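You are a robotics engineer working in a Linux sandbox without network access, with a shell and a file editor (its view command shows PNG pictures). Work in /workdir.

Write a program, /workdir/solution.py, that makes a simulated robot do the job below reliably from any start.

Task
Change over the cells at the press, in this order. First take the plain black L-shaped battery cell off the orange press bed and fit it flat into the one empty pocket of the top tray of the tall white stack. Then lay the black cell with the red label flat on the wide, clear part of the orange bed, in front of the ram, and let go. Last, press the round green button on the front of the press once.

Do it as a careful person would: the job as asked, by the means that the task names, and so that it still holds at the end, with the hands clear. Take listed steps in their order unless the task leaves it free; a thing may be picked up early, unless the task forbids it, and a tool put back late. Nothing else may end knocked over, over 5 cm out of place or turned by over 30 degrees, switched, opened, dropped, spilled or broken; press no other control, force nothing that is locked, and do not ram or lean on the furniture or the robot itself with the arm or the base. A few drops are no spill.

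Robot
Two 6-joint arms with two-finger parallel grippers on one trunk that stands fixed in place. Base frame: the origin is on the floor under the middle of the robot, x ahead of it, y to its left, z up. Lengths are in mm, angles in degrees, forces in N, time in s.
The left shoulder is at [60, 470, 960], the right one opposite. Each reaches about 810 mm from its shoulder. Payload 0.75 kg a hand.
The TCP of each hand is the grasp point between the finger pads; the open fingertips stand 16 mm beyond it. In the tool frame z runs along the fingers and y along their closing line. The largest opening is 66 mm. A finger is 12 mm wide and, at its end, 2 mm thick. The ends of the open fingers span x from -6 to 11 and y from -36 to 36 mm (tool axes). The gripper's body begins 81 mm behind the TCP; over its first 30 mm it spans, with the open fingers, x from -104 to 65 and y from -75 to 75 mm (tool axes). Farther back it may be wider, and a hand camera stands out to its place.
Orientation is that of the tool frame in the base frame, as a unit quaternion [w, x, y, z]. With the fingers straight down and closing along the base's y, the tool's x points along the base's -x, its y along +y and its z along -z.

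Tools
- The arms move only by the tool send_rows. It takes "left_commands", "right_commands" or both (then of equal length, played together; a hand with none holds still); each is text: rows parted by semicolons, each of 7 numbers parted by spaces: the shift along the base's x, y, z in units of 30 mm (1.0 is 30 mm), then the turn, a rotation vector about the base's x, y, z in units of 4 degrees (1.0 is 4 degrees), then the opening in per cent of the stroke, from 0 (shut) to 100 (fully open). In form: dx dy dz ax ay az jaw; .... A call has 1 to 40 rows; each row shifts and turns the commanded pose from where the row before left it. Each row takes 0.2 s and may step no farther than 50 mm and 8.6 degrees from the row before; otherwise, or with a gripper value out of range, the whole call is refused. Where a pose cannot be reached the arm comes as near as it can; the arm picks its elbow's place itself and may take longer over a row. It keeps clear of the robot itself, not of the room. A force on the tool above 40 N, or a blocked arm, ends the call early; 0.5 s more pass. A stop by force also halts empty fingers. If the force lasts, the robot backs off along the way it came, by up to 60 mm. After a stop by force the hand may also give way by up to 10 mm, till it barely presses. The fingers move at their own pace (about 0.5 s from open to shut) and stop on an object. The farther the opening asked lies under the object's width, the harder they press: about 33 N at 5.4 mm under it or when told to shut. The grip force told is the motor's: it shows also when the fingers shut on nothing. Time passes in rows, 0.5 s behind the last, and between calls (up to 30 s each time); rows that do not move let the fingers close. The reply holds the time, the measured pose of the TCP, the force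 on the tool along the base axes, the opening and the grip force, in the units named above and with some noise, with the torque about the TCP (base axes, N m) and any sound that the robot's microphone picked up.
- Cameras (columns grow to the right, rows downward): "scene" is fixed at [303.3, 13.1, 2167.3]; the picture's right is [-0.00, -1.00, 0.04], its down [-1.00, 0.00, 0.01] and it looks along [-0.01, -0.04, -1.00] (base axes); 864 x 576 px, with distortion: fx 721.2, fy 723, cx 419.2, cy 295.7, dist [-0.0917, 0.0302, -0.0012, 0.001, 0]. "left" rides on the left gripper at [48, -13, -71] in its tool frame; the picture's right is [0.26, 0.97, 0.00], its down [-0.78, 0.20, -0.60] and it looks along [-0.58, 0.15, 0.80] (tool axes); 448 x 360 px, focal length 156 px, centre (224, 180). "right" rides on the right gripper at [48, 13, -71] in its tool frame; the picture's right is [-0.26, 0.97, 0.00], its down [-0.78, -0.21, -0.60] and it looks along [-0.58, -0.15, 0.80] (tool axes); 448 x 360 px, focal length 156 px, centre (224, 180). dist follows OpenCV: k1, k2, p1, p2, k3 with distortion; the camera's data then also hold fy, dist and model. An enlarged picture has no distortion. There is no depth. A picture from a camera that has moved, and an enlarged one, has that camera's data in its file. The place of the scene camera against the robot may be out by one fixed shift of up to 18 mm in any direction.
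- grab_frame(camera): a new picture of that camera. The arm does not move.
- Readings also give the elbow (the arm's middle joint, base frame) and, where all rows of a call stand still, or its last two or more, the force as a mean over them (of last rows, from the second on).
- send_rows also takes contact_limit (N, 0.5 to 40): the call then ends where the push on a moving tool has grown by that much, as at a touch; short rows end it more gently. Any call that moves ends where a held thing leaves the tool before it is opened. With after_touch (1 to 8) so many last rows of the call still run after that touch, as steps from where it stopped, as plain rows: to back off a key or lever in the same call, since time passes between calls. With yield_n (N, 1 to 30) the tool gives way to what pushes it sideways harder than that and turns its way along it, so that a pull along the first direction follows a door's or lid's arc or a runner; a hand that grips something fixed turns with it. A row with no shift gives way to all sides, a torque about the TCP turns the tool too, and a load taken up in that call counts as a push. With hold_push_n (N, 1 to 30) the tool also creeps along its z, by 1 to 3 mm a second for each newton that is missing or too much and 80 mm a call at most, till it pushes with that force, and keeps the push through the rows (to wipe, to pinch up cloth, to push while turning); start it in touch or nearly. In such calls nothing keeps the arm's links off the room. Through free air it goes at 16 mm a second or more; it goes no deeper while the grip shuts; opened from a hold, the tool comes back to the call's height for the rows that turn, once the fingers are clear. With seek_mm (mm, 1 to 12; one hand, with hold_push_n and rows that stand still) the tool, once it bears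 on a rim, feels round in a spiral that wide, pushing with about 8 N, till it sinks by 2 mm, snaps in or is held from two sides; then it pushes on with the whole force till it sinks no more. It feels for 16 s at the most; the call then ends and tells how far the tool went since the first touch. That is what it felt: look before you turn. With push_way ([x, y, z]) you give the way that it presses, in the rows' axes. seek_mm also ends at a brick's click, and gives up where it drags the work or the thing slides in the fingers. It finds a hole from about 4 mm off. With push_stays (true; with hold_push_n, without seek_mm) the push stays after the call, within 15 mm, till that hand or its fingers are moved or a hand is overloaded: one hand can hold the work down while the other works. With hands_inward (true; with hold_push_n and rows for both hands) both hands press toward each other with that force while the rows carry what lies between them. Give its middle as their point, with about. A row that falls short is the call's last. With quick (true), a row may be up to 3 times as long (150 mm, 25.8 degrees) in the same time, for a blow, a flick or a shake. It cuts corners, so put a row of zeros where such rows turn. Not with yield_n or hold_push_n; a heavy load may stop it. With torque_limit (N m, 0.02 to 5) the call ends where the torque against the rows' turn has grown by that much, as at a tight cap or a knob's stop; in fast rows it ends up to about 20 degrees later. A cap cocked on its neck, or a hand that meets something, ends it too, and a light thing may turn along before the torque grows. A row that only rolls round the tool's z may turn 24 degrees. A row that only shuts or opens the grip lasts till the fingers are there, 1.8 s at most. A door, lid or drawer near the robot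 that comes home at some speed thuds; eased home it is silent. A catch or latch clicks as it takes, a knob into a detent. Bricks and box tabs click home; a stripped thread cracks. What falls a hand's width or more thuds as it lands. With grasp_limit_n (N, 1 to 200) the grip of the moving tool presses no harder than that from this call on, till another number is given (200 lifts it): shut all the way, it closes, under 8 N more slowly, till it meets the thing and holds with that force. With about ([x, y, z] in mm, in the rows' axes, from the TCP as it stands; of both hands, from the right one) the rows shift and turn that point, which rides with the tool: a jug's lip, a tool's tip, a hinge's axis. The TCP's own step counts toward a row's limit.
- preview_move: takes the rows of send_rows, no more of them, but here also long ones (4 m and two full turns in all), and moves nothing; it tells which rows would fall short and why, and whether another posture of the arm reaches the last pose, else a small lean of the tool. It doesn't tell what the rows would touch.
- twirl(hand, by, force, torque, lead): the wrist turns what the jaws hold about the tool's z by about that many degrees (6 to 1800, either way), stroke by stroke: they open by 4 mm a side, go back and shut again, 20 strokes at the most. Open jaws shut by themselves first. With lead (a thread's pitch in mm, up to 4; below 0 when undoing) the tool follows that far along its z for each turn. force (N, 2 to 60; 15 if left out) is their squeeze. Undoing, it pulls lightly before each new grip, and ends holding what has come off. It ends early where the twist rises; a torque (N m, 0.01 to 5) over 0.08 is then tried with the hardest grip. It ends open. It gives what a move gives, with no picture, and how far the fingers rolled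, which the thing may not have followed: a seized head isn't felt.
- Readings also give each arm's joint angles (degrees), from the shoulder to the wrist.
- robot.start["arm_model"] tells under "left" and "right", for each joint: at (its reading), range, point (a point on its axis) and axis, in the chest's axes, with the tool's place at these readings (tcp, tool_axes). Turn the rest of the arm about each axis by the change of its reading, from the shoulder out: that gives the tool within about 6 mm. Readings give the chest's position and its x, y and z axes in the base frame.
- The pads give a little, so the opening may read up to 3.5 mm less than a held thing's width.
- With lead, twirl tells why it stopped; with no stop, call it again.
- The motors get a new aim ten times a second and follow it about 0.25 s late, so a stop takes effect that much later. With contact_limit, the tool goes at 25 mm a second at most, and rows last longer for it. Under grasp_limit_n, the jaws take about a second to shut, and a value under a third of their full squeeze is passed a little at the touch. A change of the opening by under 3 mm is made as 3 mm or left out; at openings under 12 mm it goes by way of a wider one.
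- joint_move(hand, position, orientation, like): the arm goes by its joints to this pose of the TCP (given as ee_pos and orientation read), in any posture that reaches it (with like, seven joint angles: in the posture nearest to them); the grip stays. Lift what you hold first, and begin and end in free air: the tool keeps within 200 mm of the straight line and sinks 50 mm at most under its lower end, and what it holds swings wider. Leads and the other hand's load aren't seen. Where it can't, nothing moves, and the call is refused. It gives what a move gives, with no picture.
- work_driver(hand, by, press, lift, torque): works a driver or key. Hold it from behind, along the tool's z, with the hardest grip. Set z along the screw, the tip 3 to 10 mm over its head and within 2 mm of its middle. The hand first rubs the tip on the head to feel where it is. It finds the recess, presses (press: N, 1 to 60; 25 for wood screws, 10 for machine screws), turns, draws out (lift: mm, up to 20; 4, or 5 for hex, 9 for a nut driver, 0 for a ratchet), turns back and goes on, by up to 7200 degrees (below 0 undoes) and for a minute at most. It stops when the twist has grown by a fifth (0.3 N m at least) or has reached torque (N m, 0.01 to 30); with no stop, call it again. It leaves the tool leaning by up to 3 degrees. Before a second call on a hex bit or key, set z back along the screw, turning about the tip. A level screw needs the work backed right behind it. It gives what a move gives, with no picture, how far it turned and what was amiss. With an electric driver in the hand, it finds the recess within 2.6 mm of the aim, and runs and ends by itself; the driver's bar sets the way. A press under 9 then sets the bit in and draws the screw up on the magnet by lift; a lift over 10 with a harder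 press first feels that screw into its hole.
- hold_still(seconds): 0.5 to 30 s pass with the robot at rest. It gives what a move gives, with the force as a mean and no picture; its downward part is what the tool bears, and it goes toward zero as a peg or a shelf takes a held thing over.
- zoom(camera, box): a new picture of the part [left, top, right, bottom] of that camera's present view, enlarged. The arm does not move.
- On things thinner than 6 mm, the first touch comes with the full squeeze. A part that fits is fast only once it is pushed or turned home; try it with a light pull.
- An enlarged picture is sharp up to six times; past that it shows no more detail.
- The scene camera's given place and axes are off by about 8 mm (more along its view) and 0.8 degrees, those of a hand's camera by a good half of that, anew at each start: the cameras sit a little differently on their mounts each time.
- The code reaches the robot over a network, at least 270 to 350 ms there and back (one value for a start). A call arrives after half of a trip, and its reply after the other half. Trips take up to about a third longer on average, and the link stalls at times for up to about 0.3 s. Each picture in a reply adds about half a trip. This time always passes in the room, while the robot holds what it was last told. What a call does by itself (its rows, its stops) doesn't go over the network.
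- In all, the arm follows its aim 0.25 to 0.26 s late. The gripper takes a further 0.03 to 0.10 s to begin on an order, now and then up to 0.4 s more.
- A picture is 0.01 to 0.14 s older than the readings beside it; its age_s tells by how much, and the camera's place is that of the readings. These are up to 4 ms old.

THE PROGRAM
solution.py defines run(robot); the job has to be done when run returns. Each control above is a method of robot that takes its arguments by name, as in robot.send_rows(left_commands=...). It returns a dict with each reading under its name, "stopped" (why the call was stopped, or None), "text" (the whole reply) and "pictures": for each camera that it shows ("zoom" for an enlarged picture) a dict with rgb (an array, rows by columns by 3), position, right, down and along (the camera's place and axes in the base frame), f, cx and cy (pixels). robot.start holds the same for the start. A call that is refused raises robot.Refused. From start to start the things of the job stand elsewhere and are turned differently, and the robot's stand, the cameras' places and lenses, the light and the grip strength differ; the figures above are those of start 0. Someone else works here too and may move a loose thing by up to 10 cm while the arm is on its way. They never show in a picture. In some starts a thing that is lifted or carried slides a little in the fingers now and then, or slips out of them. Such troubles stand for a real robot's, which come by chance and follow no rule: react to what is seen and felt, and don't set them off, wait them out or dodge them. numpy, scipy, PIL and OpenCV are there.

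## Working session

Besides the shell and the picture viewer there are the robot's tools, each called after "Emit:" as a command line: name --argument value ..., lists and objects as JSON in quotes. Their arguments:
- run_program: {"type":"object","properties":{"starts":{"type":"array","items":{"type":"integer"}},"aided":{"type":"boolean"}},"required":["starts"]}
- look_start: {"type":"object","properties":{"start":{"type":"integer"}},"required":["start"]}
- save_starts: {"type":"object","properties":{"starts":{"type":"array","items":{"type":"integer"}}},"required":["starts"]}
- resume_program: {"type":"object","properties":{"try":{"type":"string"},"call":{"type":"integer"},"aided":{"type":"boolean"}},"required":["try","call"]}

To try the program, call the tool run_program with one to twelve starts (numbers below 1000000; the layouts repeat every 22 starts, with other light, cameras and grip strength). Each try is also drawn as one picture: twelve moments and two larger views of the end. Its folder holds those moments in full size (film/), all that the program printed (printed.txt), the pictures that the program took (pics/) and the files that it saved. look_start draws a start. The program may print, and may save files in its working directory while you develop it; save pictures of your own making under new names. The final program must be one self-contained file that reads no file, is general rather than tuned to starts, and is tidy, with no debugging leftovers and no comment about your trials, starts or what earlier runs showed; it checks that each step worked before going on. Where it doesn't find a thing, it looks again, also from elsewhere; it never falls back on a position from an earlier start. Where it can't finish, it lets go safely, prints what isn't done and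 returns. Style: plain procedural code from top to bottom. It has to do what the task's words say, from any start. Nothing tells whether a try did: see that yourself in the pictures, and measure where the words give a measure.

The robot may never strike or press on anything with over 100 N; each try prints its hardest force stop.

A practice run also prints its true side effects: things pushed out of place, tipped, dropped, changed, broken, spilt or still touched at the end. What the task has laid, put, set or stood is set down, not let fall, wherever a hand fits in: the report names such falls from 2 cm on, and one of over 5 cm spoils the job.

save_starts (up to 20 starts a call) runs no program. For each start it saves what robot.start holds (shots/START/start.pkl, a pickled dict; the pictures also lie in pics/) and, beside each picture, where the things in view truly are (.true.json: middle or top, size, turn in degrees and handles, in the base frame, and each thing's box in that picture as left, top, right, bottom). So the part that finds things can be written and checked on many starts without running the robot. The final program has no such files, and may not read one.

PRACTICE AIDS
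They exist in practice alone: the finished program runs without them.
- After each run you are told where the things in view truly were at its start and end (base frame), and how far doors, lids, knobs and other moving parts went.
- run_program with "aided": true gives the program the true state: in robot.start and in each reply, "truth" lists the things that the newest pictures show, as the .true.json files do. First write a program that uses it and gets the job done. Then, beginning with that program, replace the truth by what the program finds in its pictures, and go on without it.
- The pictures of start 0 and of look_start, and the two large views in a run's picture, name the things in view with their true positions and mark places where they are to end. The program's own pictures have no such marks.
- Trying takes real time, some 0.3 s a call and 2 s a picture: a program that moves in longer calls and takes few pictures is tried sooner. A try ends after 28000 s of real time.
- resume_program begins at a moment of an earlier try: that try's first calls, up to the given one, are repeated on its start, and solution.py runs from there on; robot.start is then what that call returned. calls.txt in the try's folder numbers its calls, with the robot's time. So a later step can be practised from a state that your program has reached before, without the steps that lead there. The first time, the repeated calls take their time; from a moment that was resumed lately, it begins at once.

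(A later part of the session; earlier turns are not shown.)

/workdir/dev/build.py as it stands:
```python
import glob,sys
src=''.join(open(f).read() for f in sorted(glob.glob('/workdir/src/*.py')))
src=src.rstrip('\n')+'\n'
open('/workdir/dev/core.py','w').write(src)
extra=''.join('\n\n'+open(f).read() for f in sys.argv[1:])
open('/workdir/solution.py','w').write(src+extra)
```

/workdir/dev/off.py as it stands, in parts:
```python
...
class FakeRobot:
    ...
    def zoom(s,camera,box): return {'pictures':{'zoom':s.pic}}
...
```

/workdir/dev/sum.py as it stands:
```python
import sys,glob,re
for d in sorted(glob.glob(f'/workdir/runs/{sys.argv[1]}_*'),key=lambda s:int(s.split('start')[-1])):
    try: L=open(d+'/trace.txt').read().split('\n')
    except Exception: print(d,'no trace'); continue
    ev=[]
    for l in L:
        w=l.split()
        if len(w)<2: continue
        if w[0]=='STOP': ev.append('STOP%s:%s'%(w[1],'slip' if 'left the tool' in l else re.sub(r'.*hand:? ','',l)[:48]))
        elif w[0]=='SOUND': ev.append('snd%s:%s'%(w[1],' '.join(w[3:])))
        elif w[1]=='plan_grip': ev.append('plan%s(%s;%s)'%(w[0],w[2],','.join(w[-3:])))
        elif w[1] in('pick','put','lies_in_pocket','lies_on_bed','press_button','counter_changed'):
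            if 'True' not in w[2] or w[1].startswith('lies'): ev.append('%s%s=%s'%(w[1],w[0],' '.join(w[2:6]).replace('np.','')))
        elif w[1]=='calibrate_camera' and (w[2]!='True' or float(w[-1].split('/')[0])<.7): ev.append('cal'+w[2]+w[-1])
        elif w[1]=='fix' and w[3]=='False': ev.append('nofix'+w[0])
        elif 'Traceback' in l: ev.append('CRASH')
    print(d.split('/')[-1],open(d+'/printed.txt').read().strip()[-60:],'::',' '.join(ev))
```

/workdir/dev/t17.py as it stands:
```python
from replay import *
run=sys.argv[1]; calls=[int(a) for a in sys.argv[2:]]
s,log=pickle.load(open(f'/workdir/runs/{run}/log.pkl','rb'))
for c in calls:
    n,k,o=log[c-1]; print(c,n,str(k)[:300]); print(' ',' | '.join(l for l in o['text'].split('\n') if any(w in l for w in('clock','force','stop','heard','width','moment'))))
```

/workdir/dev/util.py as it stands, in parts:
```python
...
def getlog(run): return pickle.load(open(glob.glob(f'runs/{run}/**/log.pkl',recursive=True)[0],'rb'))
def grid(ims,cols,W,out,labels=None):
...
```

View /workdir/start0/pics/000_scene.png

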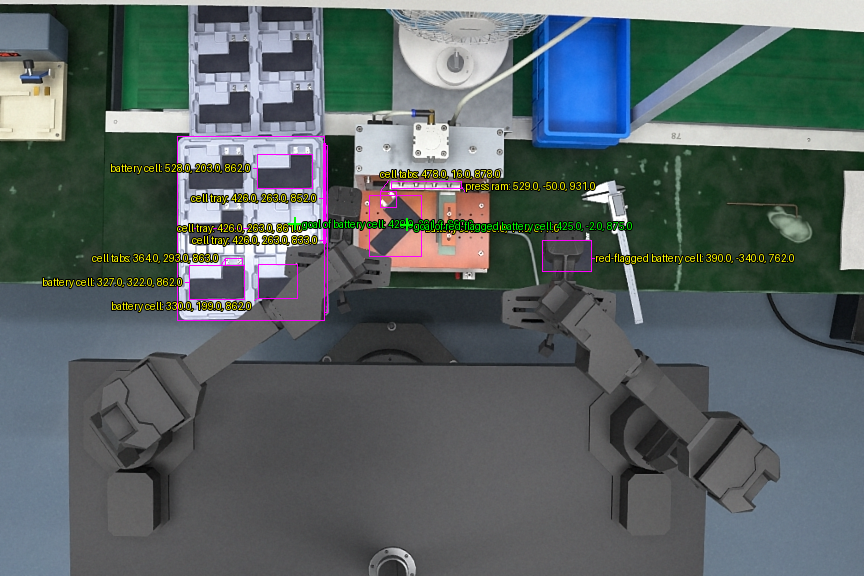

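```bash
cd /workdir; python3 dev/sum.py 012; python3 dev/sum.py 013; cat runs/013_start5/trace.txt | cut -c1-200
```

```text
012_start0 Done. :: plan13(1.2;0,15,-4.5) lies_in_pocket31=True [-0.4 0.8 -0.6 plan41(0.1;180,8,0) lies_on_bed61=True [ 2.4 -0.3 snd69:click
012_start2 Done. :: plan12(0.5;0,15,0) lies_in_pocket34=True [ 1.1 -2.1 plan44(1.3;180,22,0) pick48=False plan51(1.8;180,22,-4.5) lies_on_bed71=True [ 0.3 1.2 snd81:click
012_start8 Done. :: plan12(2.4;180,28,0) pick16=False plan19(1.3;180,22,0) lies_in_pocket41=True [-2.5 -1.2 -1.3 plan52(1.3;180,22,0) STOP59:the force on the tool passed its limit at 40 N t pick62=False plan63(1.8;180,22,-4.5) lies_on_bed81=True [ 1.7 -1.1 snd91:click
012_start9 pocket, the red-label cell not laid, the button not pressed. :: plan12(3.4;180,28,-9) pick24=False plan25(2.3;180,22,-9) pick37=False plan38(1.9;180,22,-4.5) pick50=False plan51(2.4;180,28,0) STOP64:slip put67=False
013_start1 Done. :: plan12(1.5;0,22,0) lies_in_pocket33=True [ 1.1 -0.9 plan42(0.3;180,8,0) lies_on_bed63=True [ 1.1 0.8 snd75:click
013_start3 Done. :: plan12(0.8;180,-8,0) lies_in_pocket34=True [ 0.9 -0.5 plan45(1.3;180,22,0) lies_on_bed66=True [-0.2 -0.3 -2.6 snd74:click
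013_start4 Done. :: plan12(0.4;0,15,0) lies_in_pocket37=True [-0.2 -1.3 -0. plan49(1.4;180,22,0) lies_on_bed70=True [ 2.9 -0.3 snd80:click
013_start5 Done. :: plan12(1.0;0,8,-9) lies_in_pocket39=True [ 0.1 -1.7 plan50(1.3;180,22,0) lies_on_bed71=True [ 0.4 0.8 snd79:click click
013_start6 Done. :: plan12(0.0;0,8,0) lies_in_pocket33=True [-0.3 -1.4 -0.8 plan43(1.3;180,22,0) lies_on_bed64=True [ 0.7 -1.2 snd72:click
013_start7 Done. :: plan13(0.0;0,8,0) STOP24:slip pick27=False plan28(0.3;180,0,0) lies_in_pocket49=False_ [-0.7 1.2 5.2 plan49(0.0;180,8,0) pick62=False lies_in_pocket63=True [-0.3 2.3 -1.6 plan72(0.4;180,8,0) STOP86:the force on the tool passed its limit at 40 N t lies_on_bed93=True [ 0.3 1.1 snd101:click
013_start9 Done. :: plan12(3.4;180,28,-9) lies_in_pocket47=True [-1. -0.9 -1.3 plan59(1.3;180,22,0) pick63=False plan66(1.8;180,22,-4.5) lies_on_bed87=True [-1.5 0.2 -1.8 snd97:click
013_start10 bel cell does not lie on the bed, the button is not pressed. :: plan12(0.1;180,0,0) STOP26:slip put29=False lies_in_pocket34=False_ [-17.4 -16.1 8.6 plan34(0.0;0,8,0) lies_in_pocket53=True [ 0.8 -1.9 plan63(2.4;180,28,0) pick67=False plan70(2.9;180,28,-4.5) pick74=False plan77(2.9;180,28,4.5) pick81=False plan84(3.4;180,28,-9) pick88=False plan91(3.4;180,28,9) pick95=False plan98(3.6;0,-22,0) STOP110:slip put113=False plan117(3.6;0,-22,0) STOP129:slip put132=False plan136(3.6;0,-22,0) pick140=False plan143(4.1;0,-22,-4.5)
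013_start11 Not done: the press did not answer to the green button. :: plan12(0.0;180,8,0) lies_in_pocket33=True [ 0.1 -0.9 calTrue0.67/48 plan44(2.2;180,22,0) lies_on_bed69=True [ 0.9 2.9 press_button77=False
013_start12 Done. :: plan12(1.3;0,22,0) lies_in_pocket37=True [-0.7 -0.7 0.3 plan47(2.4;180,28,0) pick53=False plan56(2.9;180,28,-4.5) lies_on_bed79=True [ 0.5 1.5 snd95:click
 1 move@6 l [ 330. 540. 1060. -0. -0. -0.] miss [-1.4 1.5 2.4 -1.3 0.3 0.3] w 65.9 e101 F [9. 3. 1.]
 2 move@11 r [ 330. -540. 1060. -0. -0. -0.] miss [-1.5 -1.9 -0.1 1.3 0.7 -0.2] w 65.9 e102 F [ 3. 0. -1.]
 3 find_bed [426. 12. 875. -0. 0. 0.]
 4 match_tray [342. 324. 860. -88. 0. 0.] [62. 99.] 0.63
 5 move@18 l [ 326.5 332. 1059.2 -27.4 -4.4 2.3] miss [ 1.4 0.1 0.8 0.1 -0.1 -0.3] w 65.9 e102 F [11. -7. 7.]
 6 match_tray [432.9 300.2 860. -88. 0. 0. ] [62. 0.] 0.62
 6 fix tray True [17.2 20. -6.2 1.4 1.4 0.3] 0.90/396
 6 match_tray [440.9 327.5 860. -88. 0. 0. ] [62. 0.] 0.75
 7 move@24 l [405.1 285.8 895.1 -28.1 -13.1 7. ] miss [-3.2 2. -5.2 0.6 0.4 0.1] w 65.9 e119 F [ 0. -3. 7.]
 8 calibrate_camera True [ 47.1 -7.7 -62.3] 0.88/63
 9 move@31 l [ 330. 540. 1060. -0. -0. -0.] miss [ 4.1 -2.7 3.2 -0.4 -0.3 -0.2] w 65.9 e105 F [-11. -1. -10.]
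 10 measure_cell [443.5 68.8 868.2 -85.1 -4.1 -0.6] 0.98/98
 10 match_cell bed [443.5 68.8 868.2 -85.1 -4.1 -0.6] 0.8
 10 measure_cell None 0.59/59
 10 measure_cell None 0.44/44
 10 measure_cell None 0.37/37
 10 match_cell tray None 0.0
 10 measure_cell [ 404.5 -248.9 759.6 -179.1 -1.5 -0.5] 1.00/100
 10 measure_cell None 0.59/59
 10 measure_cell None 0.59/59
 10 measure_cell None 0.49/36
 10 match_cell bench None 0.0
 11 move@41 l [423.8 89.4 974.4 -46.3 -10.2 10.7] miss [-3.6 0.4 -7.5 0.3 -0. 0.2] w 65.9 e74 F [ 1. -1. 6.]
 12 fix bed True [-0.7 13.7 -3.1 1.7 -0.6 -0.1] 0.94/218
 12 measure_cell [432.6 67.2 870.6 -84.9 -0.8 0.6] 0.94/94
 12 match_cell bed [432.6 67.2 870.6 -84.9 -0.8 0.6] 0.82
 12 plan_grip 1.0 66.0 [443.1 265.5 860. -88. 0. 0. ] 0 8 -9
 13 move@46 l [411.2 65.3 907.5 -84.9 -1.5 8.6] miss [ 0.9 2.7 -2.6 -0.2 1.1 0.2] w 65.9 e63 F [-2. 1. 3.]
 14 fix bed True [ 1.1 14.1 -1.3 1.5 0.3 -0.5] 0.91/186
 14 measure_cell [432.1 67.4 872.5 -84.9 -0.5 0.7] 0.92/92
 15 move@49 l [410.7 65.5 884.5 -84.9 -1.2 8.7] miss [-1.2 -1. 1.3 0.2 0. -0.4] w 65.9 e67 F [ 3. -3. 6.]
 16 fix bed True [ 2. 14.3 -0.9 1.5 0.9 -0.4] 0.91/173
 16 measure_cell [432.6 67.6 873.2 -84.8 0.3 0.6] 0.98/92
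 17 move@51 lT [411.2 65.7 873.5 -84.8 -0.5 8.6] miss [ 1. 1.1 2.7 -0.3 -0.2 0.1] w 65.9 e68 F [ 5. -5. 11.]
 18 fix bed True [ 1.1 14.1 -1.2 1.5 0.5 -0.5] 0.90/163
 18 measure_cell [432. 67.6 873.4 -84.9 -0.1 0.5] 0.99/93
 19 move@54 lT [410.5 65.7 871.5 -84.9 -0.8 8.4] miss [ 0.8 0.8 4.5 -0.4 -0.2 0. ] w 65.9 e68 F [-3. 4. 7.]
 20 fix bed True [ 1.1 14.1 -1.2 1.6 0.4 -0.5] 0.89/163
 20 measure_cell [432. 67.5 873.4 -84.9 -0.2 0.5] 0.99/93
 21 move@57 l [411.4 66.4 876.1 -84.9 -1.1 8.8] miss [ 0. -0.1 0.1 0. 0. 0. ] w 65.9 e68 F [-7. 7. 3.]
 22 set_opening@58 0 34.8 32.8
 23 move@61 l [411.5 66.1 911.1 -84.9 -1.1 8.8] miss [ 0.4 -0.9 -5. 0.1 0.1 -0.3] w 34.8 e64 F [-2. 0. -9.]
 23 pick True
 24 move@66 l [431.6 265.6 897.9 -88. -0.5 8.3] miss [-1.5 0.2 10.1 -1.1 0.1 0.1] w 34.8 e101 F [ 1. -1. 5.]
 25 measure_cell None 0.64/42
 25 measure_cell [442.3 265.4 910. -87.4 -0.8 10.7] 0.79/48
 25 fix tray True [15.8 16. 0. 1. 1.4 -0. ] 0.87/127
 26 move@68 l [430.8 266.1 870.1 -88.4 0.3 -1.4] miss [ 1.1 1. 2. 0.1 -0.3 0.2] w 34.8 e99 F [-11. 9. 3.]
 27 measure_cell None 0.58/37
 27 measure_cell [445.2 266.9 872.6 -87.2 -0.4 -3.4] 0.68/44
 27 fix tray True [16.7 16.4 0.4 1.1 1.2 0.2] 0.81/90
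 28 move@71 l [429.9 265.9 871.6 -89.1 0.5 2. ] miss [ 0.3 0.5 -1.5 0.3 -0.1 0.4] w 34.8 e101 F [15. -9. -2.]
 29 measure_cell [442.9 266.1 869.7 -88.3 -0.6 -1.7] 0.80/52
 29 fix tray True [16.8 16.4 0.4 1. 1.4 0.1] 0.84/83
 30 move@74 l [430.5 265.9 872.6 -88.5 1. 3.5] miss [-1.1 -0. -1.5 0.1 0.3 -0.1] w 34.8 e101 F [ 16. -10. -3.]
 31 measure_cell [442.1 265.6 869.4 -88. -0.4 -1.8] 0.90/60
 31 fix tray True [17.7 16.6 0.4 1. 1.3 0.2] 0.86/88
 32 move@76 l [430.4 265.8 873.7 -88.7 1.6 5.1] miss [-0.2 0.4 0.2 -0.1 0.2 -0.1] w 34.8 e101 F [14. -9. -3.]
 33 measure_cell [442.8 265.8 871.5 -88.3 0. -0.8] 0.80/53
 33 fix tray True [17.6 16.5 0.4 0.9 1.4 0.2] 0.87/91
 34 move@79 lT [430.4 265.8 860.9 -88.6 1.8 6.1] miss [ 1. -0.8 2.1 -0.4 -0.3 -0. ] w 34.8 e102 F [ 8. -4. 13.]
 35 measure_cell [444.1 264.7 859.7 -88.2 -0.2 0.3] 0.91/60
 35 fix tray True [17.6 16.3 0.1 1.1 1.4 0.1] 0.83/64
 36 set_opening@82 40.0 40.0 0.1
 37 move@84 l [431.2 264.9 898. -88.9 1.6 6.2] miss [ 0.9 -0.3 0.1 -0.3 -0. -0.2] w 40.0 e99 F [ -0. 1. -10.]
 38 set_opening@86 66.0 65.9 0.1
 38 put True
 39 fix tray True [14.2 16.9 0. 1.7 1. -0.3] 0.79/111
 39 measure_cell [441.4 265.4 858.1 -88.7 0.4 0.6] 0.85/85
 39 lies_in_pocket True [ 0.1 -1.7 -1.9 -0.7 -0.6 0.4]
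 40 move@94 l [ 330. 540. 1060. -0. -0. -0.] miss [ 2.8 -1.8 3.7 1.1 0.5 -0.3] w 65.9 e104 F [-8. -2. -6.]
 42 move@104 r [ 401.6 2.3 1000.6 54.1 -8.7 -12. ] miss [ 0.2 2.3 -8.3 -0.6 -0.2 0.2] w 65.9 e40 F [-10. -16. -4.]
 43 fix bed True [-4.1 17.9 0.2 -1.1 -2.3 3.3] 0.93/185
 44 move@108 r [397. 18. 910.1 55.4 -8.4 -12.2] miss [-0.5 -5.1 -4.6 -0.3 0.4 -0.5] w 65.9 e61 F [4. 5. 5.]
 45 calibrate_camera True [ 45.4 16.5 -71.8] 0.75/54
 47 move@119 r [ 330. -540. 1060. -0. -0. -0.] miss [ 2.5 3.1 13.6 0.3 -0.7 0.8] w 65.9 e97 F [-5. 2. -2.]
 48 measure_cell [ 404.1 -249.3 758. -178.7 -0.7 1.2] 0.99/99
 48 match_cell bench [ 404.1 -249.3 758. -178.7 -0.7 1.2] 0.77
 48 match_cell bed None 0.0
 49 move@127 r [ 380.1 -264.7 864.2 32.7 -12.5 -8. ] miss [-5.3 -2.9 -1.8 -0.1 -0.2 -0.7] w 65.9 e123 F [1. 2. 6.]
 50 fix bench True [-2.2 14.5 -1.8 -1. -2.1 2.8] False
 50 measure_cell [ 392.6 -249.1 756.8 -179.5 -1.9 -2.2] 0.99/99
 50 match_cell bench [ 392.6 -249.1 756.8 -179.5 -1.9 -2.2] 0.8
 50 plan_grip 1.3 48.0 [426. 60. 875. -90. 0. 0.] 180 22 0
 51 move@132 r [ 392.4 -236.7 795.6 0.5 -23.2 -2.2] miss [-1.8 0.4 -0.9 -0.8 -0. 0. ] w 65.9 e124 F [1. 2. 6.]
 52 fix bench True [-2.2 14.5 -1.8 -1. -2.1 2.8] False
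 52 measure_cell [ 391. -251.4 757. -179.7 -1.9 -1.5] 0.98/98
 53 move@135 r [ 390.8 -239. 770.6 0.3 -23.2 -1.5] miss [ 0.3 -1.4 0.3 -0.1 -0. 0.2] w 48.1 e125 F [0. 3. 6.]
 54 fix bench True [-2.2 14.5 -1.8 -1. -2.1 2.8] False
 54 measure_cell [ 390.7 -251.8 757.3 -179.7 -2.1 -1.1] 0.98/98
 55 move@137 rT [ 390.5 -239.3 758.8 0.3 -23.4 -1.1] miss [ 3. 0.3 3.1 0.2 -0.7 0. ] w 47.4 e124 F [-6. -6. 11.]
 56 fix bench True [-2.2 14.5 -1.8 -1. -2.1 2.8] False
 56 measure_cell [ 390.8 -251.8 757.1 -179.6 -2.5 -0.5] 0.98/98
 57 move@140 rT [ 390.6 -239.4 756.5 0.4 -23.8 -0.6] miss [ 3.7 0.3 5.6 0.3 -0.7 -0.4] w 47.0 e124 F [-11. -12. 15.]
 58 fix bench True [-2.2 14.5 -1.8 -1. -2.1 2.8] False
 58 measure_cell [ 390.9 -251.9 757. -179.8 -2.6 -0.3] 0.93/93
 59 move@142 r [ 394.5 -239. 762.1 0. -24.4 -0.7] miss [ 1.1 -0.2 0. 0.1 -0.3 -0.2] w 47.4 e124 F [-7. -6. 8.]
 60 set_opening@144 0 34.8 32.4
 61 move@146 r [ 395.1 -238.8 796.9 0. -24.5 -0.6] miss [ 0.5 1.9 0.5 0.3 -0.1 -0.2] w 34.8 e123 F [ -1. 0. -10.]
 61 pick True
 62 move@154 r [413.3 65.1 914.8 89.6 0.3 -22.4] miss [-0. 1.3 -9. -0.4 1.9 0.4] w 34.8 e38 F [-19. -24. -4.]
 63 measure_cell [425.2 61.1 899.9 -89.6 2. 0.9] 0.73/51
 63 fix bed True [-0.8 14.2 -1.8 -0.7 -2.5 3. ] 1.00/39
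 64 move@157 r [413.4 65.2 892.6 89.6 0.2 -22.8] miss [ 1.4 -0.4 -6.6 -0.8 0.6 -0.2] w 34.8 e43 F [21. 24. 1.]
 65 measure_cell [427.1 59.9 880.3 -90.2 0.2 0.3] 0.93/65
 65 fix bed True [-0.8 12.9 -1.6 -0.7 -2.5 2.9] 1.00/55
 66 move@160 rT [413.5 64.7 879.2 89.5 0.6 -22.4] miss [ 0. -0.4 -0.6 0.4 -0.6 0.1] w 34.8 e46 F [8. 8. 3.]
 67 measure_cell [426.2 59.6 873. -90. -0.4 -1.1] 1.00/70
 67 fix bed True [-0.3 12.4 -1.1 -0.7 -1.9 2.9] 1.00/68
 68 set_opening@162 40.0 39.6 0.0
 69 move@164 r [412.8 63.3 914.2 89.6 1. -22.5] miss [ 1.5 2.5 1.4 0.5 -0.9 0.3] w 39.6 e40 F [-1. -2. -6.]
 70 set_opening@166 66.0 65.9 0.0
 70 put True
 71 fix bed True [ 0.3 13.1 -1. -0.8 -1.8 2.9] 1.00/113
 71 measure_cell [426.8 59.6 872.8 -90.1 0.4 -0.8] 1.00/95
 71 lies_on_bed True [ 0.4 0.8 -2.2 -0.1 0.8 0.4]
 72 move@174 r [292.7 -48. 831.7 -0. -50.6 -0. ] miss [-2.2 -1.3 9.5 -1.7 -1.3 -0.4] w 65.9 e103 F [-0. -4. 5.]
 73 move@176 r [327.7 -48. 831.7 -0. -50.6 -0. ] miss [ 1. -0.6 -2.2 -0.3 0.3 -0.4] w 65.9 e101 F [-2. -4. 4.]
 74 measure_button [ 0.1 -4.6 -4.5] 1.00/45
 75 move@179 r [355.2 -52.6 831.8 0. -50.6 -0. ] miss [-0.2 -0.4 0.5 -0.1 -0.1 -0. ] w 65.9 e101 F [-2. -1. -6.]
 76 measure_button [-0.8 -0. -0.2] 1.00/45
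 78 set_opening@182 0 0.0 23.1
 SOUND 79 heard: click click
 79 move@184 rT [373.4 -52.6 831. -0. -50.6 0. ] miss [-5.9 -0.4 -0.5 -0.2 0.1 0.2] w 0.0 e101 F [-10. -11. 7.]
 80 move@186 r [347.4 -52.6 831. -0. -50.6 0. ] miss [-1.2 -2.7 -1. -0.6 0. 0.4] w 0.0 e103 F [ 5. 13. -8.]
 81 set_opening@188 66.0 65.9 0.1
 83 move@194 r [292.7 -48. 831.7 -0. -50.6 -0. ] miss [ 2.1 0.5 -0.8 -0.1 -0.1 -0. ] w 65.9 e103 F [ 3. 11. -8.]
 83 press_button True
 85 move@204 r [ 330. -540. 1060. -0. -0. -0.] miss [ 1.6 3.6 4.8 1.1 0.9 -1.1] w 65.9 e98 F [-10. 2. -7.]
cpu 7.413488797
```

```bash
cd /workdir; python3 dev/t17.py 013_start5 78 79 80; python3 dev/t17.py 013_start6 72 73; cat dev/util.py; python3 - <<'E'
import sys; sys.path.insert(0,'dev')
from util import *
import cv2,glob
ims=[]
for r,c in(('013_start5',77),('013_start5',76),('013_start11',71),('013_start11',73),('013_start6',70),('013_start12',93)):
    ims.append(cv2.imread(f'runs/{r}/pics/{c:03d}_zoom.png')[...,::-1] if glob.glob(f'runs/{r}/pics/{c:03d}_zoom.png') else None)
    print(r,c,ims[-1] is not None)
grid([i for i in ims if i is not None],3,500,'v/a.png')
E
tail -12 runs/013_start11/trace.txt
```

```text
78 send_rows {'right_commands': '0.0000 0.0000 0.0000 0.0000 0.0000 0.0000 0.0000;0.0000 0.0000 0.0000 0.0000 0.0000 0.0000 0.0000;0.0000 0.0000 0.0000 0.0000 0.0000 0.0000 0.0000'}
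  clock: 182.0 | left_contact_force: [-0.2, -0.1, -0.1] | left_mean force: [-0.38, 0.07, -0.08] | left_moment: [0.0, 0.01, -0.01] | left_grip_width: 65.9 | left_gripper_force: 0.0 | right_contact_force: [-0.9, 0.3, -6.4] | right_mean force: [-0.17, 1.4, -6.94] | right_moment: [0.11, 0.16, 0.12] | right_grip_width: 0.0 | right_gripper_force: 23.1
79 send_rows {'right_commands': '0.2309 -0.1557 -0.6006 -0.5297 0.1409 -0.0160 0.0000;0.1778 -0.0201 -0.0298 -0.0251 0.0050 -0.0105 0.0000;0.1009 -0.0125 -0.0169 -0.0145 0.0027 -0.0059 0.0000;0.0475 -0.0062 -0.0079 -0.0069 0.0012 -0.0028 0.0000;0.0000 0.0000 0.0000 0.0000 0.0000 0.0000 0.0000;0.0000 0.0000 0.000
  clock: 184.1 | left_contact_force: [-0.6, -0.1, -0.4] | left_mean force: [-0.51, -0.21, -0.45] | left_moment: [-0.04, 0.0, -0.03] | left_grip_width: 65.9 | left_gripper_force: 0.1 | right_contact_force: [-9.8, -11.3, 7.4] | right_mean force: [-10.34, -13.27, 7.53] | right_moment: [-0.07, -0.11, -0.2] | right_grip_width: 0.0 | right_gripper_force: 22.7 | heard: click, click
80 send_rows {'right_commands': '-0.5782 -0.0021 0.4578 0.2886 -0.1044 -0.0076 0.0000;-0.2009 0.0020 0.0033 0.0172 -0.0034 -0.0155 0.0000;-0.1135 -0.0003 0.0021 0.0093 -0.0025 -0.0087 0.0000;-0.0533 -0.0005 0.0010 0.0043 -0.0013 -0.0041 0.0000;0.0000 0.0000 0.0000 0.0000 0.0000 0.0000 0.0000;0.0000 0.0000 0.0000
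  clock: 186.1 | left_contact_force: [-0.8, -0.7, -0.4] | left_mean force: [-0.29, 0.14, 0.07] | left_moment: [0.01, -0.01, -0.05] | left_grip_width: 65.9 | left_gripper_force: 0.2 | right_contact_force: [4.6, 13.0, -8.4] | right_mean force: [4.72, 12.74, -9.83] | right_moment: [0.14, 0.18, 0.39] | right_grip_width: 0.0 | right_gripper_force: 22.6
72 send_rows {'right_commands': '0.2178 -0.1453 -0.6080 -0.5480 0.1254 -0.0453 0.0000;0.1712 -0.0108 -0.0246 -0.0292 -0.0124 -0.0299 0.0000;0.0973 -0.0072 -0.0139 -0.0168 -0.0072 -0.0170 0.0000;0.0459 -0.0037 -0.0066 -0.0080 -0.0034 -0.0080 0.0000;0.0000 0.0000 0.0000 0.0000 0.0000 0.0000 0.0000;0.0000 0.0000 0.
  clock: 181.3 | left_contact_force: [-0.3, 0.0, -0.2] | left_mean force: [-0.56, -0.12, -0.28] | left_moment: [0.03, 0.04, -0.02] | left_grip_width: 65.8 | left_gripper_force: 0.1 | right_contact_force: [-9.7, -14.7, 6.4] | right_mean force: [-9.84, -14.85, 6.58] | right_moment: [-0.11, -0.16, -0.31] | right_grip_width: 0.0 | right_gripper_force: 25.9 | heard: click
73 send_rows {'right_commands': '-0.5600 -0.0076 0.4124 0.3091 -0.0901 0.0008 0.0000;-0.2109 0.0047 0.0273 0.0049 -0.0122 -0.0206 0.0000;-0.1192 0.0010 0.0156 0.0023 -0.0073 -0.0115 0.0000;-0.0560 0.0001 0.0073 0.0010 -0.0035 -0.0054 0.0000;0.0000 0.0000 0.0000 0.0000 0.0000 0.0000 0.0000;0.0000 0.0000 0.0000 0.
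  clock: 183.4 | left_contact_force: [-0.1, 0.7, 0.0] | left_mean force: [-0.48, -0.2, 0.01] | left_moment: [0.0, -0.03, -0.01] | left_grip_width: 65.8 | left_gripper_force: 0.0 | right_contact_force: [5.7, 13.7, -9.6] | right_mean force: [5.48, 13.87, -9.37] | right_moment: [0.11, 0.18, 0.36] | right_grip_width: 0.0 | right_gripper_force: 25.4
import cv2,json,numpy as np
from scipy.spatial.transform import Rotation as Rot
def load(path):
    c=json.load(open(path+'.json'))
    c={k:(np.array(v,float) if isinstance(v,list) else v) for k,v in c.items()}
    c['rgb']=cv2.imread(path+'.png')[:,:,::-1].copy()
    return c
def proj(c,P):
    d=np.asarray(P,float)-c['position']
    x,y,z=d@c['right'],d@c['down'],d@c['along']
    x=x/z;y=y/z
    if 'dist' in c:
        k1,k2,p1,p2,k3=c['dist']; r=x*x+y*y; g=1+k1*r+k2*r*r+k3*r**3
        x,y=x*g+2*p1*x*y+p2*(r+2*x*x),y*g+p1*(r+2*y*y)+2*p2*x*y
    return np.stack([c['cx']+c['f']*x,c['cy']+c.get('fy',c['f'])*y],-1)
def rect(c,ctr,yaw,hx,hy,s,grid=10):
    # image right = local x, up = local y
    u=np.arange(-hx,hx,1/s);v=np.arange(hy,-hy,-1/s)
    U,V=np.meshgrid(u,v);a=np.radians(yaw)
    P=np.stack([ctr[0]+U*np.cos(a)-V*np.sin(a),ctr[1]+U*np.sin(a)+V*np.cos(a),0*U+ctr[2]],-1)
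    m=(proj(c,P)-.5).astype(np.float32)
    im=cv2.remap(c['rgb'][:,:,::-1],m[...,0],m[...,1],cv2.INTER_CUBIC)
    return im
def ticks(im,hx,hy,s,grid=10):
    im=im.copy()
    for x in range(-int(hx//grid)*grid,int(hx)+1,grid):
        px=int((x+hx)*s); cv2.putText(im,str(x),(px-8,12),0,.35,(0,0,255),1)
        for y in range(-int(hy//grid)*grid,int(hy)+1,grid):
            py=int((hy-y)*s); cv2.circle(im,(px,py),1,(0,0,255),-1)
    for y in range(-int(hy//grid)*grid,int(hy)+1,grid):
        cv2.putText(im,str(y),(0,int((hy-y)*s)+4),0,.35,(0,0,255),1)
    return im
import pickle,glob
def getlog(run): return pickle.load(open(glob.glob(f'runs/{run}/**/log.pkl',recursive=True)[0],'rb'))
def grid(ims,cols,W,out,labels=None):
    o=[]
    for k,im in enumerate(ims):
        s=W/im.shape[1]
        im=cv2.resize(np.ascontiguousarray(im[:,:,::-1]),(W,int(im.shape[0]*s)),interpolation=cv2.INTER_AREA if s<1 else cv2.INTER_CUBIC)
        cv2.putText(im,str(labels[k] if labels else k),(3,14),0,.5,(0,255,255),1); o.append(im)
    H=max(i.shape[0] for i in o)
    o=[cv2.copyMakeBorder(i,0,H-i.shape[0],0,0,cv2.BORDER_CONSTANT) for i in o]
    while len(o)%cols:o.append(np.zeros_like(o[0]))
    cv2.imwrite(out,np.vstack([np.hstack(o[k:k+cols]) for k in range(0,len(o),cols)]))
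013_start5 77 False
013_start5 76 True
013_start11 71 True
013_start11 73 False
013_start6 70 False
013_start12 93 True
 69 lies_on_bed True [ 0.9 2.9 -2.3 -0.1 0.9 -0. ]
 70 move@178 r [268.7 -45. 831.7 -0. -50.6 -0. ] miss [-0.6 -2.7 22. -2.4 -1.1 -0.5] w 65.6 e105 F [ -1. -14. 8.]
 71 move@180 r [303.7 -45. 831.7 -0. -50.6 -0. ] miss [-0.1 -0.6 -1.5 -0. -0. -0.3] w 65.6 e104 F [ -4. -13. 7.]
 72 measure_button False 0.13/6
 73 move@183 r [288.7 -45. 831.7 -0. -50.6 -0. ] miss [ 0.2 0.4 -1.4 0.1 0.1 0.1] w 65.6 e105 F [ 4. 12. -10.]
 74 measure_button False 0.16/7
 75 move@185 r [313.7 -45. 831.7 -0. -50.6 -0. ] miss [-0.2 -0.2 0.5 0. 0.2 -0.3] w 65.6 e103 F [ -4. -12. 6.]
 76 measure_button False 0.11/5
 77 move@188 r [268.7 -45. 831.7 -0. -50.6 -0. ] miss [ 3.8 0.1 -0.3 -0.2 -0. 0.2] w 65.6 e105 F [ 4. 14. -10.]
 77 press_button False
 79 move@198 r [ 330. -540. 1060. -0. -0. -0.] miss [ 0.8 4.3 4.8 1.4 0.4 -1.3] w 65.6 e98 F [-9. 1. -7.]
cpu 9.716446909999998
```

```bash
cd /workdir; ls runs/013_start5/pics | tail -8; tail -14 runs/013_start5/calls.txt | cut -c1-150; cat > solution.py <<'E'
def run(robot):
    robot.zoom(camera="right", box=[0,0,448,360])
    robot.zoom(camera="right", box=[0,60,224,240])
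E
python3 - <<'E'
import sys; sys.path.insert(0,'dev')
from util import *
ims=[]
for r,cs in(('013_start5',(74,76,77)),('013_start11',(72,74,76))):
    s,log=getlog(r)
    ims+=[log[c-1][2]['pictures']['zoom']['rgb'] for c in cs]
grid(ims,3,450,'v/a.png')
E
```

```text
092_zoom.json
092_zoom.png
096_zoom.json
096_zoom.png
098_zoom.json
098_zoom.png
099_zoom.json
099_zoom.png
72 174.3 s send_rows
73 176.5 s send_rows
74 176.8 s zoom
75 179.2 s send_rows
76 179.6 s zoom
77 180.1 s zoom
78 182.0 s send_rows
79 184.1 s send_rows
80 186.1 s send_rows
81 187.9 s send_rows
82 191.2 s send_rows
83 193.6 s send_rows
84 202.4 s send_rows
85 203.7 s send_rows
```

View /workdir/v/a.png

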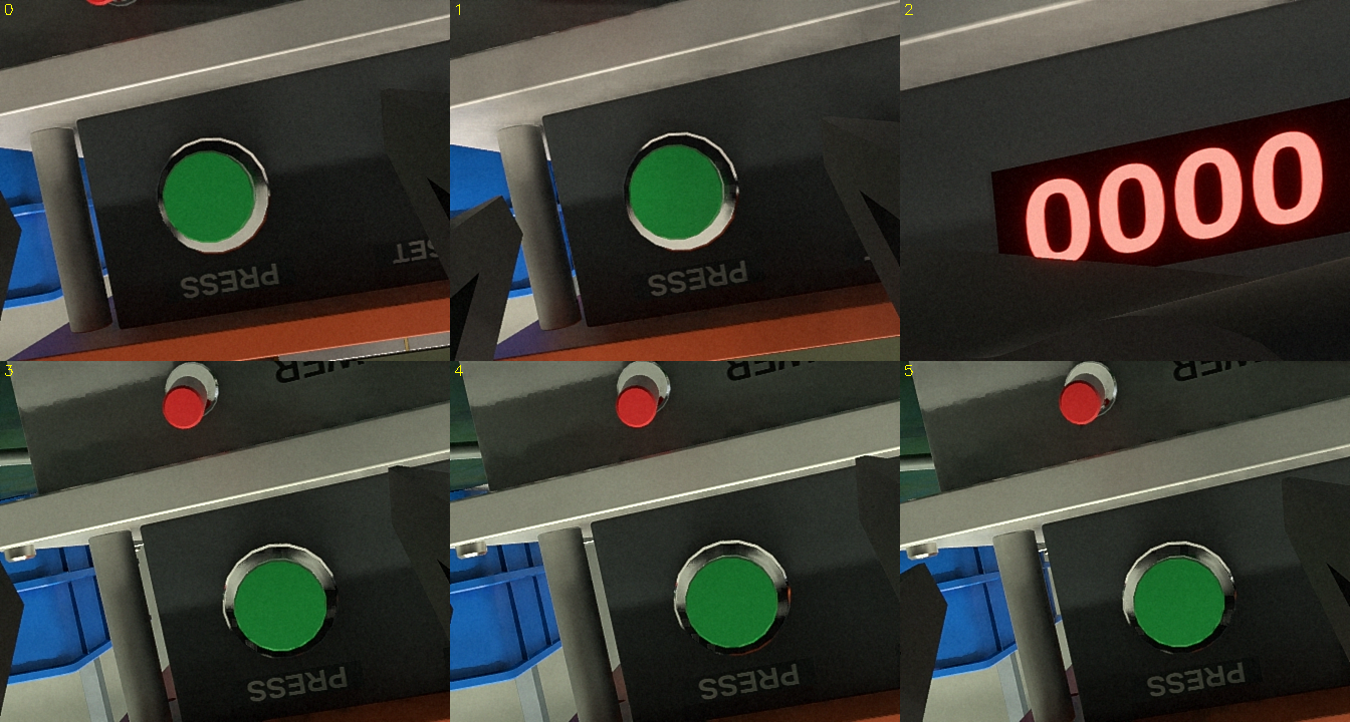

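Emit:
resume_program --try "013_start5" --call 82

```text
start 5: the program ran to its end; ended at 192 s after 2 calls; force stops 0; side effects: none; picture: runs/017_start5/film.png
truly, at the start (base frame, mm): battery cell middle [431.0, 56.0, 877.0], turned -85.0 degrees; top tray middle right pocket top [429.0, 251.0, 860.0], turned -89.0 degrees; red-flagged battery cell middle [391.0, -263.0, 762.0], turned -179.0 degrees; orange press bed top [425.0, 48.0, 875.0], turned -90.0 degrees; green press button middle [368.0, -60.0, 836.0], slid to -0.0 (shut 0.0, open 3.0); battery cell middle [330.0, 249.0, 862.0], turned -89.0 degrees; cell tabs middle [368.0, 219.0, 863.0], turned to 12.7 degrees (shut 0.0, open 20.0); cell tabs middle [471.0, 29.0, 878.0], turned to 18.0 degrees (shut 0.0, open 20.0); press power switch middle [348.0, -70.0, 789.0], turned to 22.0 degrees (shut -22.0, open 22.0); cell tabs middle [364.0, 343.0, 863.0], turned to 17.4 degrees (shut 0.0, open 20.0); press ram middle [529.0, 0.0, 931.0], slid to 0.0 (shut 0.0, open 10.0); battery cell middle [327.0, 373.0, 862.0], turned -88.0 degrees; cell tray middle [426.0, 313.0, 861.0], turned -89.0 degrees; cell tray middle [426.0, 313.0, 852.0], turned -89.0 degrees; cell tray middle [426.0, 313.0, 842.0], turned -89.0 degrees; cell tray middle [426.0, 313.0, 833.0], turned -89.0 degrees
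truly, at the end (base frame, mm): battery cell middle [428.0, 250.0, 862.0], turned -89.0 degrees; top tray middle right pocket top [430.0, 251.0, 860.0], turned -89.0 degrees; red-flagged battery cell middle [426.0, 47.0, 877.0], turned -90.0 degrees; orange press bed top [425.0, 48.0, 875.0], turned -90.0 degrees; green press button middle [368.0, -60.0, 836.0], slid to -0.0 (shut 0.0, open 3.0); press power switch middle [348.0, -70.0, 789.0], turned to 22.0 degrees (shut -22.0, open 22.0); cell tabs middle [463.0, 17.0, 876.0], turned to -0.2 degrees (shut 0.0, open 20.0); press ram middle [529.0, 0.0, 931.0], slid to 0.0 (shut 0.0, open 10.0); battery cell middle [327.0, 373.0, 862.0], turned -89.0 degrees; battery cell middle [426.0, 375.0, 862.0], turned -89.0 degrees; cell tabs middle [365.0, 343.0, 863.0], turned to 17.3 degrees (shut 0.0, open 20.0); cell tabs middle [368.0, 219.0, 863.0], turned to 12.6 degrees (shut 0.0, open 20.0); battery cell middle [330.0, 249.0, 862.0], turned -88.0 degrees; cell tabs middle [464.0, 345.0, 863.0], turned to 17.3 degrees (shut 0.0, open 20.0); cell tabs middle [466.0, 220.0, 863.0], turned to 17.6 degrees (shut 0.0, open 20.0); cell tray middle [427.0, 313.0, 861.0], turned -89.0 degrees
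truly, parts that move: green press button slides from 0 (shut) to 3 (open) mm: -0 at the start, -0 to 3 on the way, -0 at the end; cell tabs turns from 0 (shut) to 20 (open) degrees: 12.7 at the start, 12.7 to 12.7 on the way, 12.7 at the end; cell tabs turns from 0 (shut) to 20 (open) degrees: 18 at the start, 18 to 18 on the way, 18 at the end; press power switch turns from -22 (shut) to 22 (open) degrees: 22 at the start, 22 to 22 on the way, 22 at the end; cell tabs turns from 0 (shut) to 20 (open) degrees: 17.4 at the start, 17.4 to 17.4 on the way, 17.4 at the end; press ram slides from 0 (shut) to 10 (open) mm: 0 at the start, 0 to 0.7 on the way, 0 at the end; cell tabs turns from 0 (shut) to 20 (open) degrees: 17.4 at the start, 17.4 to 17.4 on the way, 17.4 at the end; cell tabs turns from 0 (shut) to 20 (open) degrees: 17.8 at the start, 17.8 to 17.8 on the way, 17.8 at the end
```

```bash
cd /workdir; python3 dev/build.py; ls runs/017_start5/pics; python3 - <<'E'
import sys; sys.path.insert(0,'dev')
from util import *
fs=sorted(glob.glob('runs/017_start5/pics/*zoom.png'))[-2:]
grid([cv2.imread(f)[...,::-1] for f in fs],2,600,'v/a.png')
E
```

```text
107_zoom.json
107_zoom.png
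108_zoom.json
108_zoom.png
```

View /workdir/v/a.png

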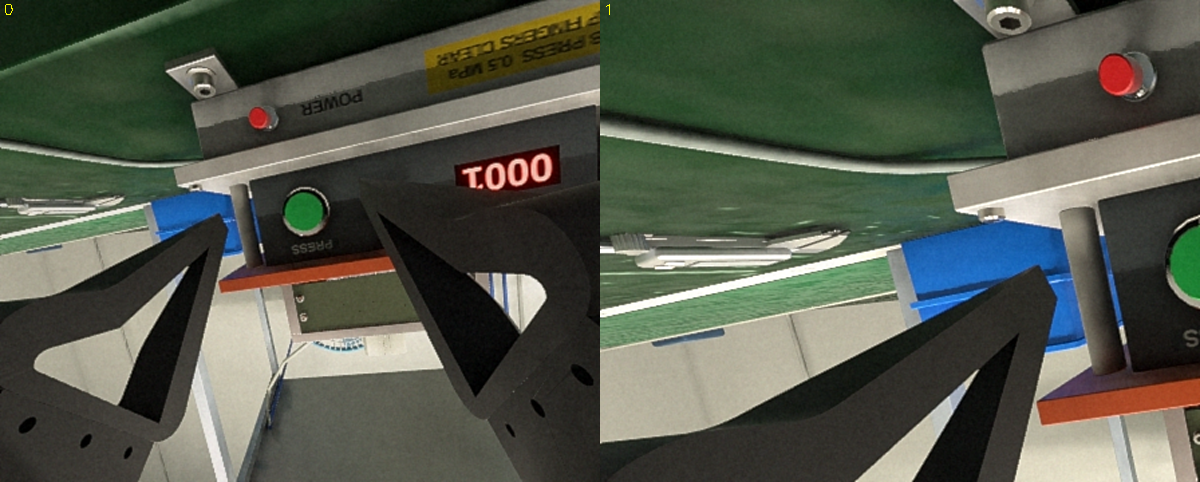

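```bash
cd /workdir; grep -h "rT\|SOUND" runs/01[23]_*/trace.txt | grep -B1 -A1 SOUND | grep "w 0" | cut -c1-170; python3 - <<'E'
import sys; sys.path.insert(0,'dev')
from util import *
s,log=getlog('013_start5')
press=log[78][1]['right_commands']; back=log[79][1]['right_commands']
rows=press.split(';')[:4]
neg=[' '.join('%.4f'%(-float(v)) for v in r.split()[:6])+' 0' for r in rows]
import numpy as np
tot=np.sum([[float(v) for v in r.split()[:6]] for r in rows],0)
f=lambda v:' '.join('%.4f'%x for x in v)+' 0'
z=f(np.zeros(6))
seq=';'.join(rows+[z]+[f(-tot),z]+[f(tot),z,z]+[f(-tot),z,z])
open('solution.py','w').write(f'''
def run(robot):
    r=robot.send_rows(right_commands="{seq}")
    print(r["text"][-120:])
    r=robot.send_rows(right_commands=";".join(["-0.05 0 0 0 0 0 100"]*6))
    robot.zoom(camera="right", box=[224,60,448,240])
    robot.hold_still(seconds=4)
    robot.zoom(camera="right", box=[224,60,448,240])
''')
E
```

```text
 69 move rT [ 356.7 -118.2 822.4 -0. -50.6 0. ] miss [-4.8 0.5 -0.1 0. 0.5 -0.1] w 0.0 e116 F [-13. -13. 8.]
 81 move rT [371.8 -50.1 839.8 0. -50.6 -0. ] miss [-5.4 2. -1.7 0.1 0.4 0.2] w 0.0 e96 F [-11. -19. 7.]
 91 move rT [371.1 -88.8 831.1 0. -50.6 -0. ] miss [-5.4 0.9 -0.9 -0.1 0.1 0.1] w 0.0 e105 F [-11. -14. 8.]
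 75 move@181 rT [ 377.6 -107.5 828.4 -0. -50.6 0. ] miss [-5. 2.6 -0.7 0.1 0.2 0.3] w 0.0 e117 F [-16. -16. 9.]
 95 move@224 rT [382.4 -46.3 846.5 0.1 -50.6 -0. ] miss [-4.6 1.2 1.8 0.4 0.3 -0.1] w 0.0 e100 F [-13. -15. 8.]
 74 move@189 rT [350.6 -57.5 820.1 -0. -50.6 0. ] miss [-5. 1.5 -0. -0.2 0.2 -0.1] w 0.0 e102 F [-12. -17. 7.]
 80 move@187 rT [377.1 -70.8 831. 0. -50.6 -0. ] miss [-4.7 1.3 -0.4 0.3 0.2 0.2] w 0.0 e106 F [-12. -15. 8.]
 79 move@184 rT [373.4 -52.6 831. -0. -50.6 0. ] miss [-5.9 -0.4 -0.5 -0.2 0.1 0.2] w 0.0 e101 F [-10. -11. 7.]
 72 move@181 rT [384. -71.5 833.2 0. -50.6 -0. ] miss [-4.9 -0.7 -2.9 -0.1 0.2 0.3] w 0.0 e101 F [-10. -15. 6.]
101 move@226 rT [ 370.1 -132.1 833.  0. -50.6 -0. ] miss [-5.2 0.3 -0.3 0.3 0.3 0.1] w 0.0 e113 F [-15. -13. 11.]
 97 move@219 rT [329.6 -85.9 819.5 -0. -50.6 0. ] miss [-4.8 0.4 0. -0.3 0. 0.2] w 0.0 e104 F [-10. -12. 7.]
```

Emit:
resume_program --try "013_start5" --call 78

```text
start 5: the program ran to its end; ended at 193 s after 5 calls; force stops 0; side effects: none; picture: runs/018_start5/film.png
truly, at the start (base frame, mm): battery cell middle [431.0, 56.0, 877.0], turned -85.0 degrees; top tray middle right pocket top [429.0, 251.0, 860.0], turned -89.0 degrees; red-flagged battery cell middle [391.0, -263.0, 762.0], turned -179.0 degrees; orange press bed top [425.0, 48.0, 875.0], turned -90.0 degrees; green press button middle [368.0, -60.0, 836.0], slid to -0.0 (shut 0.0, open 3.0); battery cell middle [330.0, 249.0, 862.0], turned -89.0 degrees; cell tabs middle [368.0, 219.0, 863.0], turned to 12.7 degrees (shut 0.0, open 20.0); cell tabs middle [471.0, 29.0, 878.0], turned to 18.0 degrees (shut 0.0, open 20.0); press power switch middle [348.0, -70.0, 789.0], turned to 22.0 degrees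 (shut -22.0, open 22.0); cell tabs middle [364.0, 343.0, 863.0], turned to 17.4 degrees (shut 0.0, open 20.0); press ram middle [529.0, 0.0, 931.0], slid to 0.0 (shut 0.0, open 10.0); battery cell middle [327.0, 373.0, 862.0], turned -88.0 degrees; cell tray middle [426.0, 313.0, 861.0], turned -89.0 degrees; cell tray middle [426.0, 313.0, 852.0], turned -89.0 degrees; cell tray middle [426.0, 313.0, 842.0], turned -89.0 degrees; cell tray middle [426.0, 313.0, 833.0], turned -89.0 degrees
truly, at the end (base frame, mm): battery cell middle [428.0, 250.0, 862.0], turned -89.0 degrees; top tray middle right pocket top [430.0, 251.0, 860.0], turned -89.0 degrees; red-flagged battery cell middle [426.0, 47.0, 877.0], turned -90.0 degrees; orange press bed top [425.0, 48.0, 875.0], turned -90.0 degrees; green press button middle [368.0, -60.0, 836.0], slid to -0.0 (shut 0.0, open 3.0); press power switch middle [348.0, -70.0, 789.0], turned to 22.0 degrees (shut -22.0, open 22.0); counter reset button middle [371.0, -8.0, 836.0], slid to -0.0 (shut 0.0, open 2.0); cell tabs middle [463.0, 17.0, 876.0], turned to -0.2 degrees (shut 0.0, open 20.0); press ram middle [529.0, 0.0, 931.0], slid to 0.0 (shut 0.0, open 10.0); battery cell middle [327.0, 373.0, 862.0], turned -89.0 degrees; cell tabs middle [368.0, 219.0, 863.0], turned to 12.6 degrees (shut 0.0, open 20.0); battery cell middle [426.0, 375.0, 862.0], turned -89.0 degrees; cell tabs middle [365.0, 343.0, 863.0], turned to 17.3 degrees (shut 0.0, open 20.0); battery cell middle [330.0, 249.0, 862.0], turned -88.0 degrees; cell tabs middle [466.0, 220.0, 863.0], turned to 17.6 degrees (shut 0.0, open 20.0); cell tabs middle [464.0, 345.0, 863.0], turned to 17.3 degrees (shut 0.0, open 20.0)
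truly, parts that move: green press button slides from 0 (shut) to 3 (open) mm: -0 at the start, -0 to -0 on the way, -0 at the end; cell tabs turns from 0 (shut) to 20 (open) degrees: 12.7 at the start, 12.7 to 12.7 on the way, 12.7 at the end; cell tabs turns from 0 (shut) to 20 (open) degrees: 18 at the start, 18 to 18 on the way, 18 at the end; press power switch turns from -22 (shut) to 22 (open) degrees: 22 at the start, 22 to 22 on the way, 22 at the end; cell tabs turns from 0 (shut) to 20 (open) degrees: 17.4 at the start, 17.4 to 17.4 on the way, 17.4 at the end; press ram slides from 0 (shut) to 10 (open) mm: 0 at the start, 0 to 0 on the way, 0 at the end; cell tabs turns from 0 (shut) to 20 (open) degrees: 17.4 at the start, 17.4 to 17.4 on the way, 17.4 at the end; cell tabs turns from 0 (shut) to 20 (open) degrees: 17.8 at the start, 17.8 to 17.8 on the way, 17.8 at the end
on: [-0.1, 0.1, 960.0]
chest axes: [[1.0, 0.0, 0.0], [0.0, 1.0, 0.0], [0.0, 0.0, 1.0]]
heard: click, click, click, click
```

```bash
cd /workdir; python3 dev/build.py; python3 - <<'E'
import sys; sys.path.insert(0,'dev')
from util import *
fs=sorted(glob.glob('runs/018_start5/pics/*zoom.png'))[-2:]
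grid([cv2.imread(f)[...,::-1] for f in fs],2,400,'v/a.png')
E
```

```text
(no output)
```

View /workdir/v/a.png

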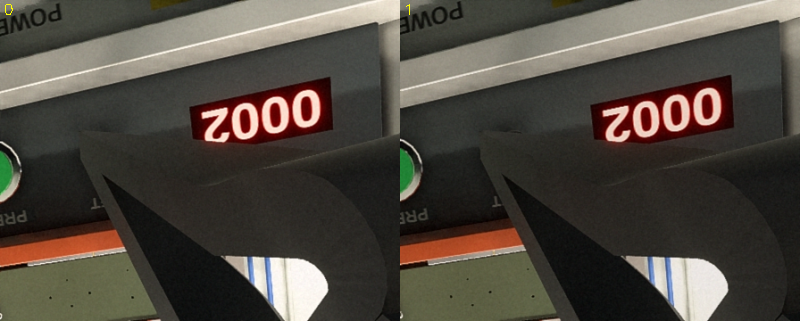

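```bash
cd /workdir; tail -32 runs/012_start9/trace.txt | cut -c1-150; python3 - <<'E'
import sys; sys.path.insert(0,'dev')
from util import *
s,log=getlog('012_start9')
cs=[i+1 for i,l in enumerate(log) if l[0]=='zoom'][-5:]
print(cs)
grid([log[c-1][2]['pictures']['zoom']['rgb'] for c in cs[1:]],2,760,'v/a.png',cs[1:])
E
```

```text
 92 measure_cell None 0.59/59
 92 measure_cell None 0.48/48
 92 measure_cell None 0.51/37
 92 measure_cell None 0.42/42
 92 match_cell tray None 0.0
 92 measure_cell None 0.55/55
 92 measure_cell None 0.58/37
 92 measure_cell None 0.57/57
 92 measure_cell None 0.38/38
 92 match_cell bench None 0.0
 93 move l [ 383.8 47.3 1097.2 -52.6 -9. 11.8] miss [-0.2 -1.5 -5.7 0.1 0. 0. ] w 65.9 e48 F [-14. 17. -13.]
 94 measure_cell None 0.49/49
 94 measure_cell None 0.15/9
 94 match_cell bed None 0.0
 94 measure_cell None 0.65/65
 94 measure_cell [ 429.4 151.2 863.1 -139.8 -2.  0.5] 0.68/30
 94 match_cell tray [ 429.4 151.2 863.1 -139.8 -2.  0.5] 0.39
 94 measure_cell [ 339.1 -306.8 755.5 -93.5 3.5 -1. ] 0.93/82
 94 measure_cell None 0.55/55
 94 measure_cell None 0.24/24
 94 measure_cell None 0.54/49
 94 match_cell bench None 0.0
 95 move l [407.9 169.8 969.3 -40.8 -11.2 9.7] miss [-3.8 1.4 1.8 0.1 -0. -0.4] w 65.9 e95 F [ 1. -1. 6.]
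 96 fix tray True [-18.7 -23.6 0.6 3.6 -2.7 -3.4] 0.94/152
 96 measure_cell None 0.32/32
 96 match_cell tray None 0.0
 97 move l [ 400. 176.6 1008. -40.8 -11.2 9.7] miss [ 2.4 1.6 0.5 -0.2 -0.2 0.2] w 65.9 e89 F [-12. 8. -5.]
 98 fix tray True [-17.7 -23.9 1.2 4. -2.6 -2.8] 1.00/204
 98 measure_cell None 0.39/39
 98 match_cell tray None 0.0
 99 move l [ 330. 540. 1060. -0. -0. -0.] miss [ 1.9 -1.1 4.7 -0.3 -0.4 -0.1] w 65.9 e95 F [-10. -3. -7.]
cpu 22.793330972000003
[90, 92, 94, 96, 98]
```

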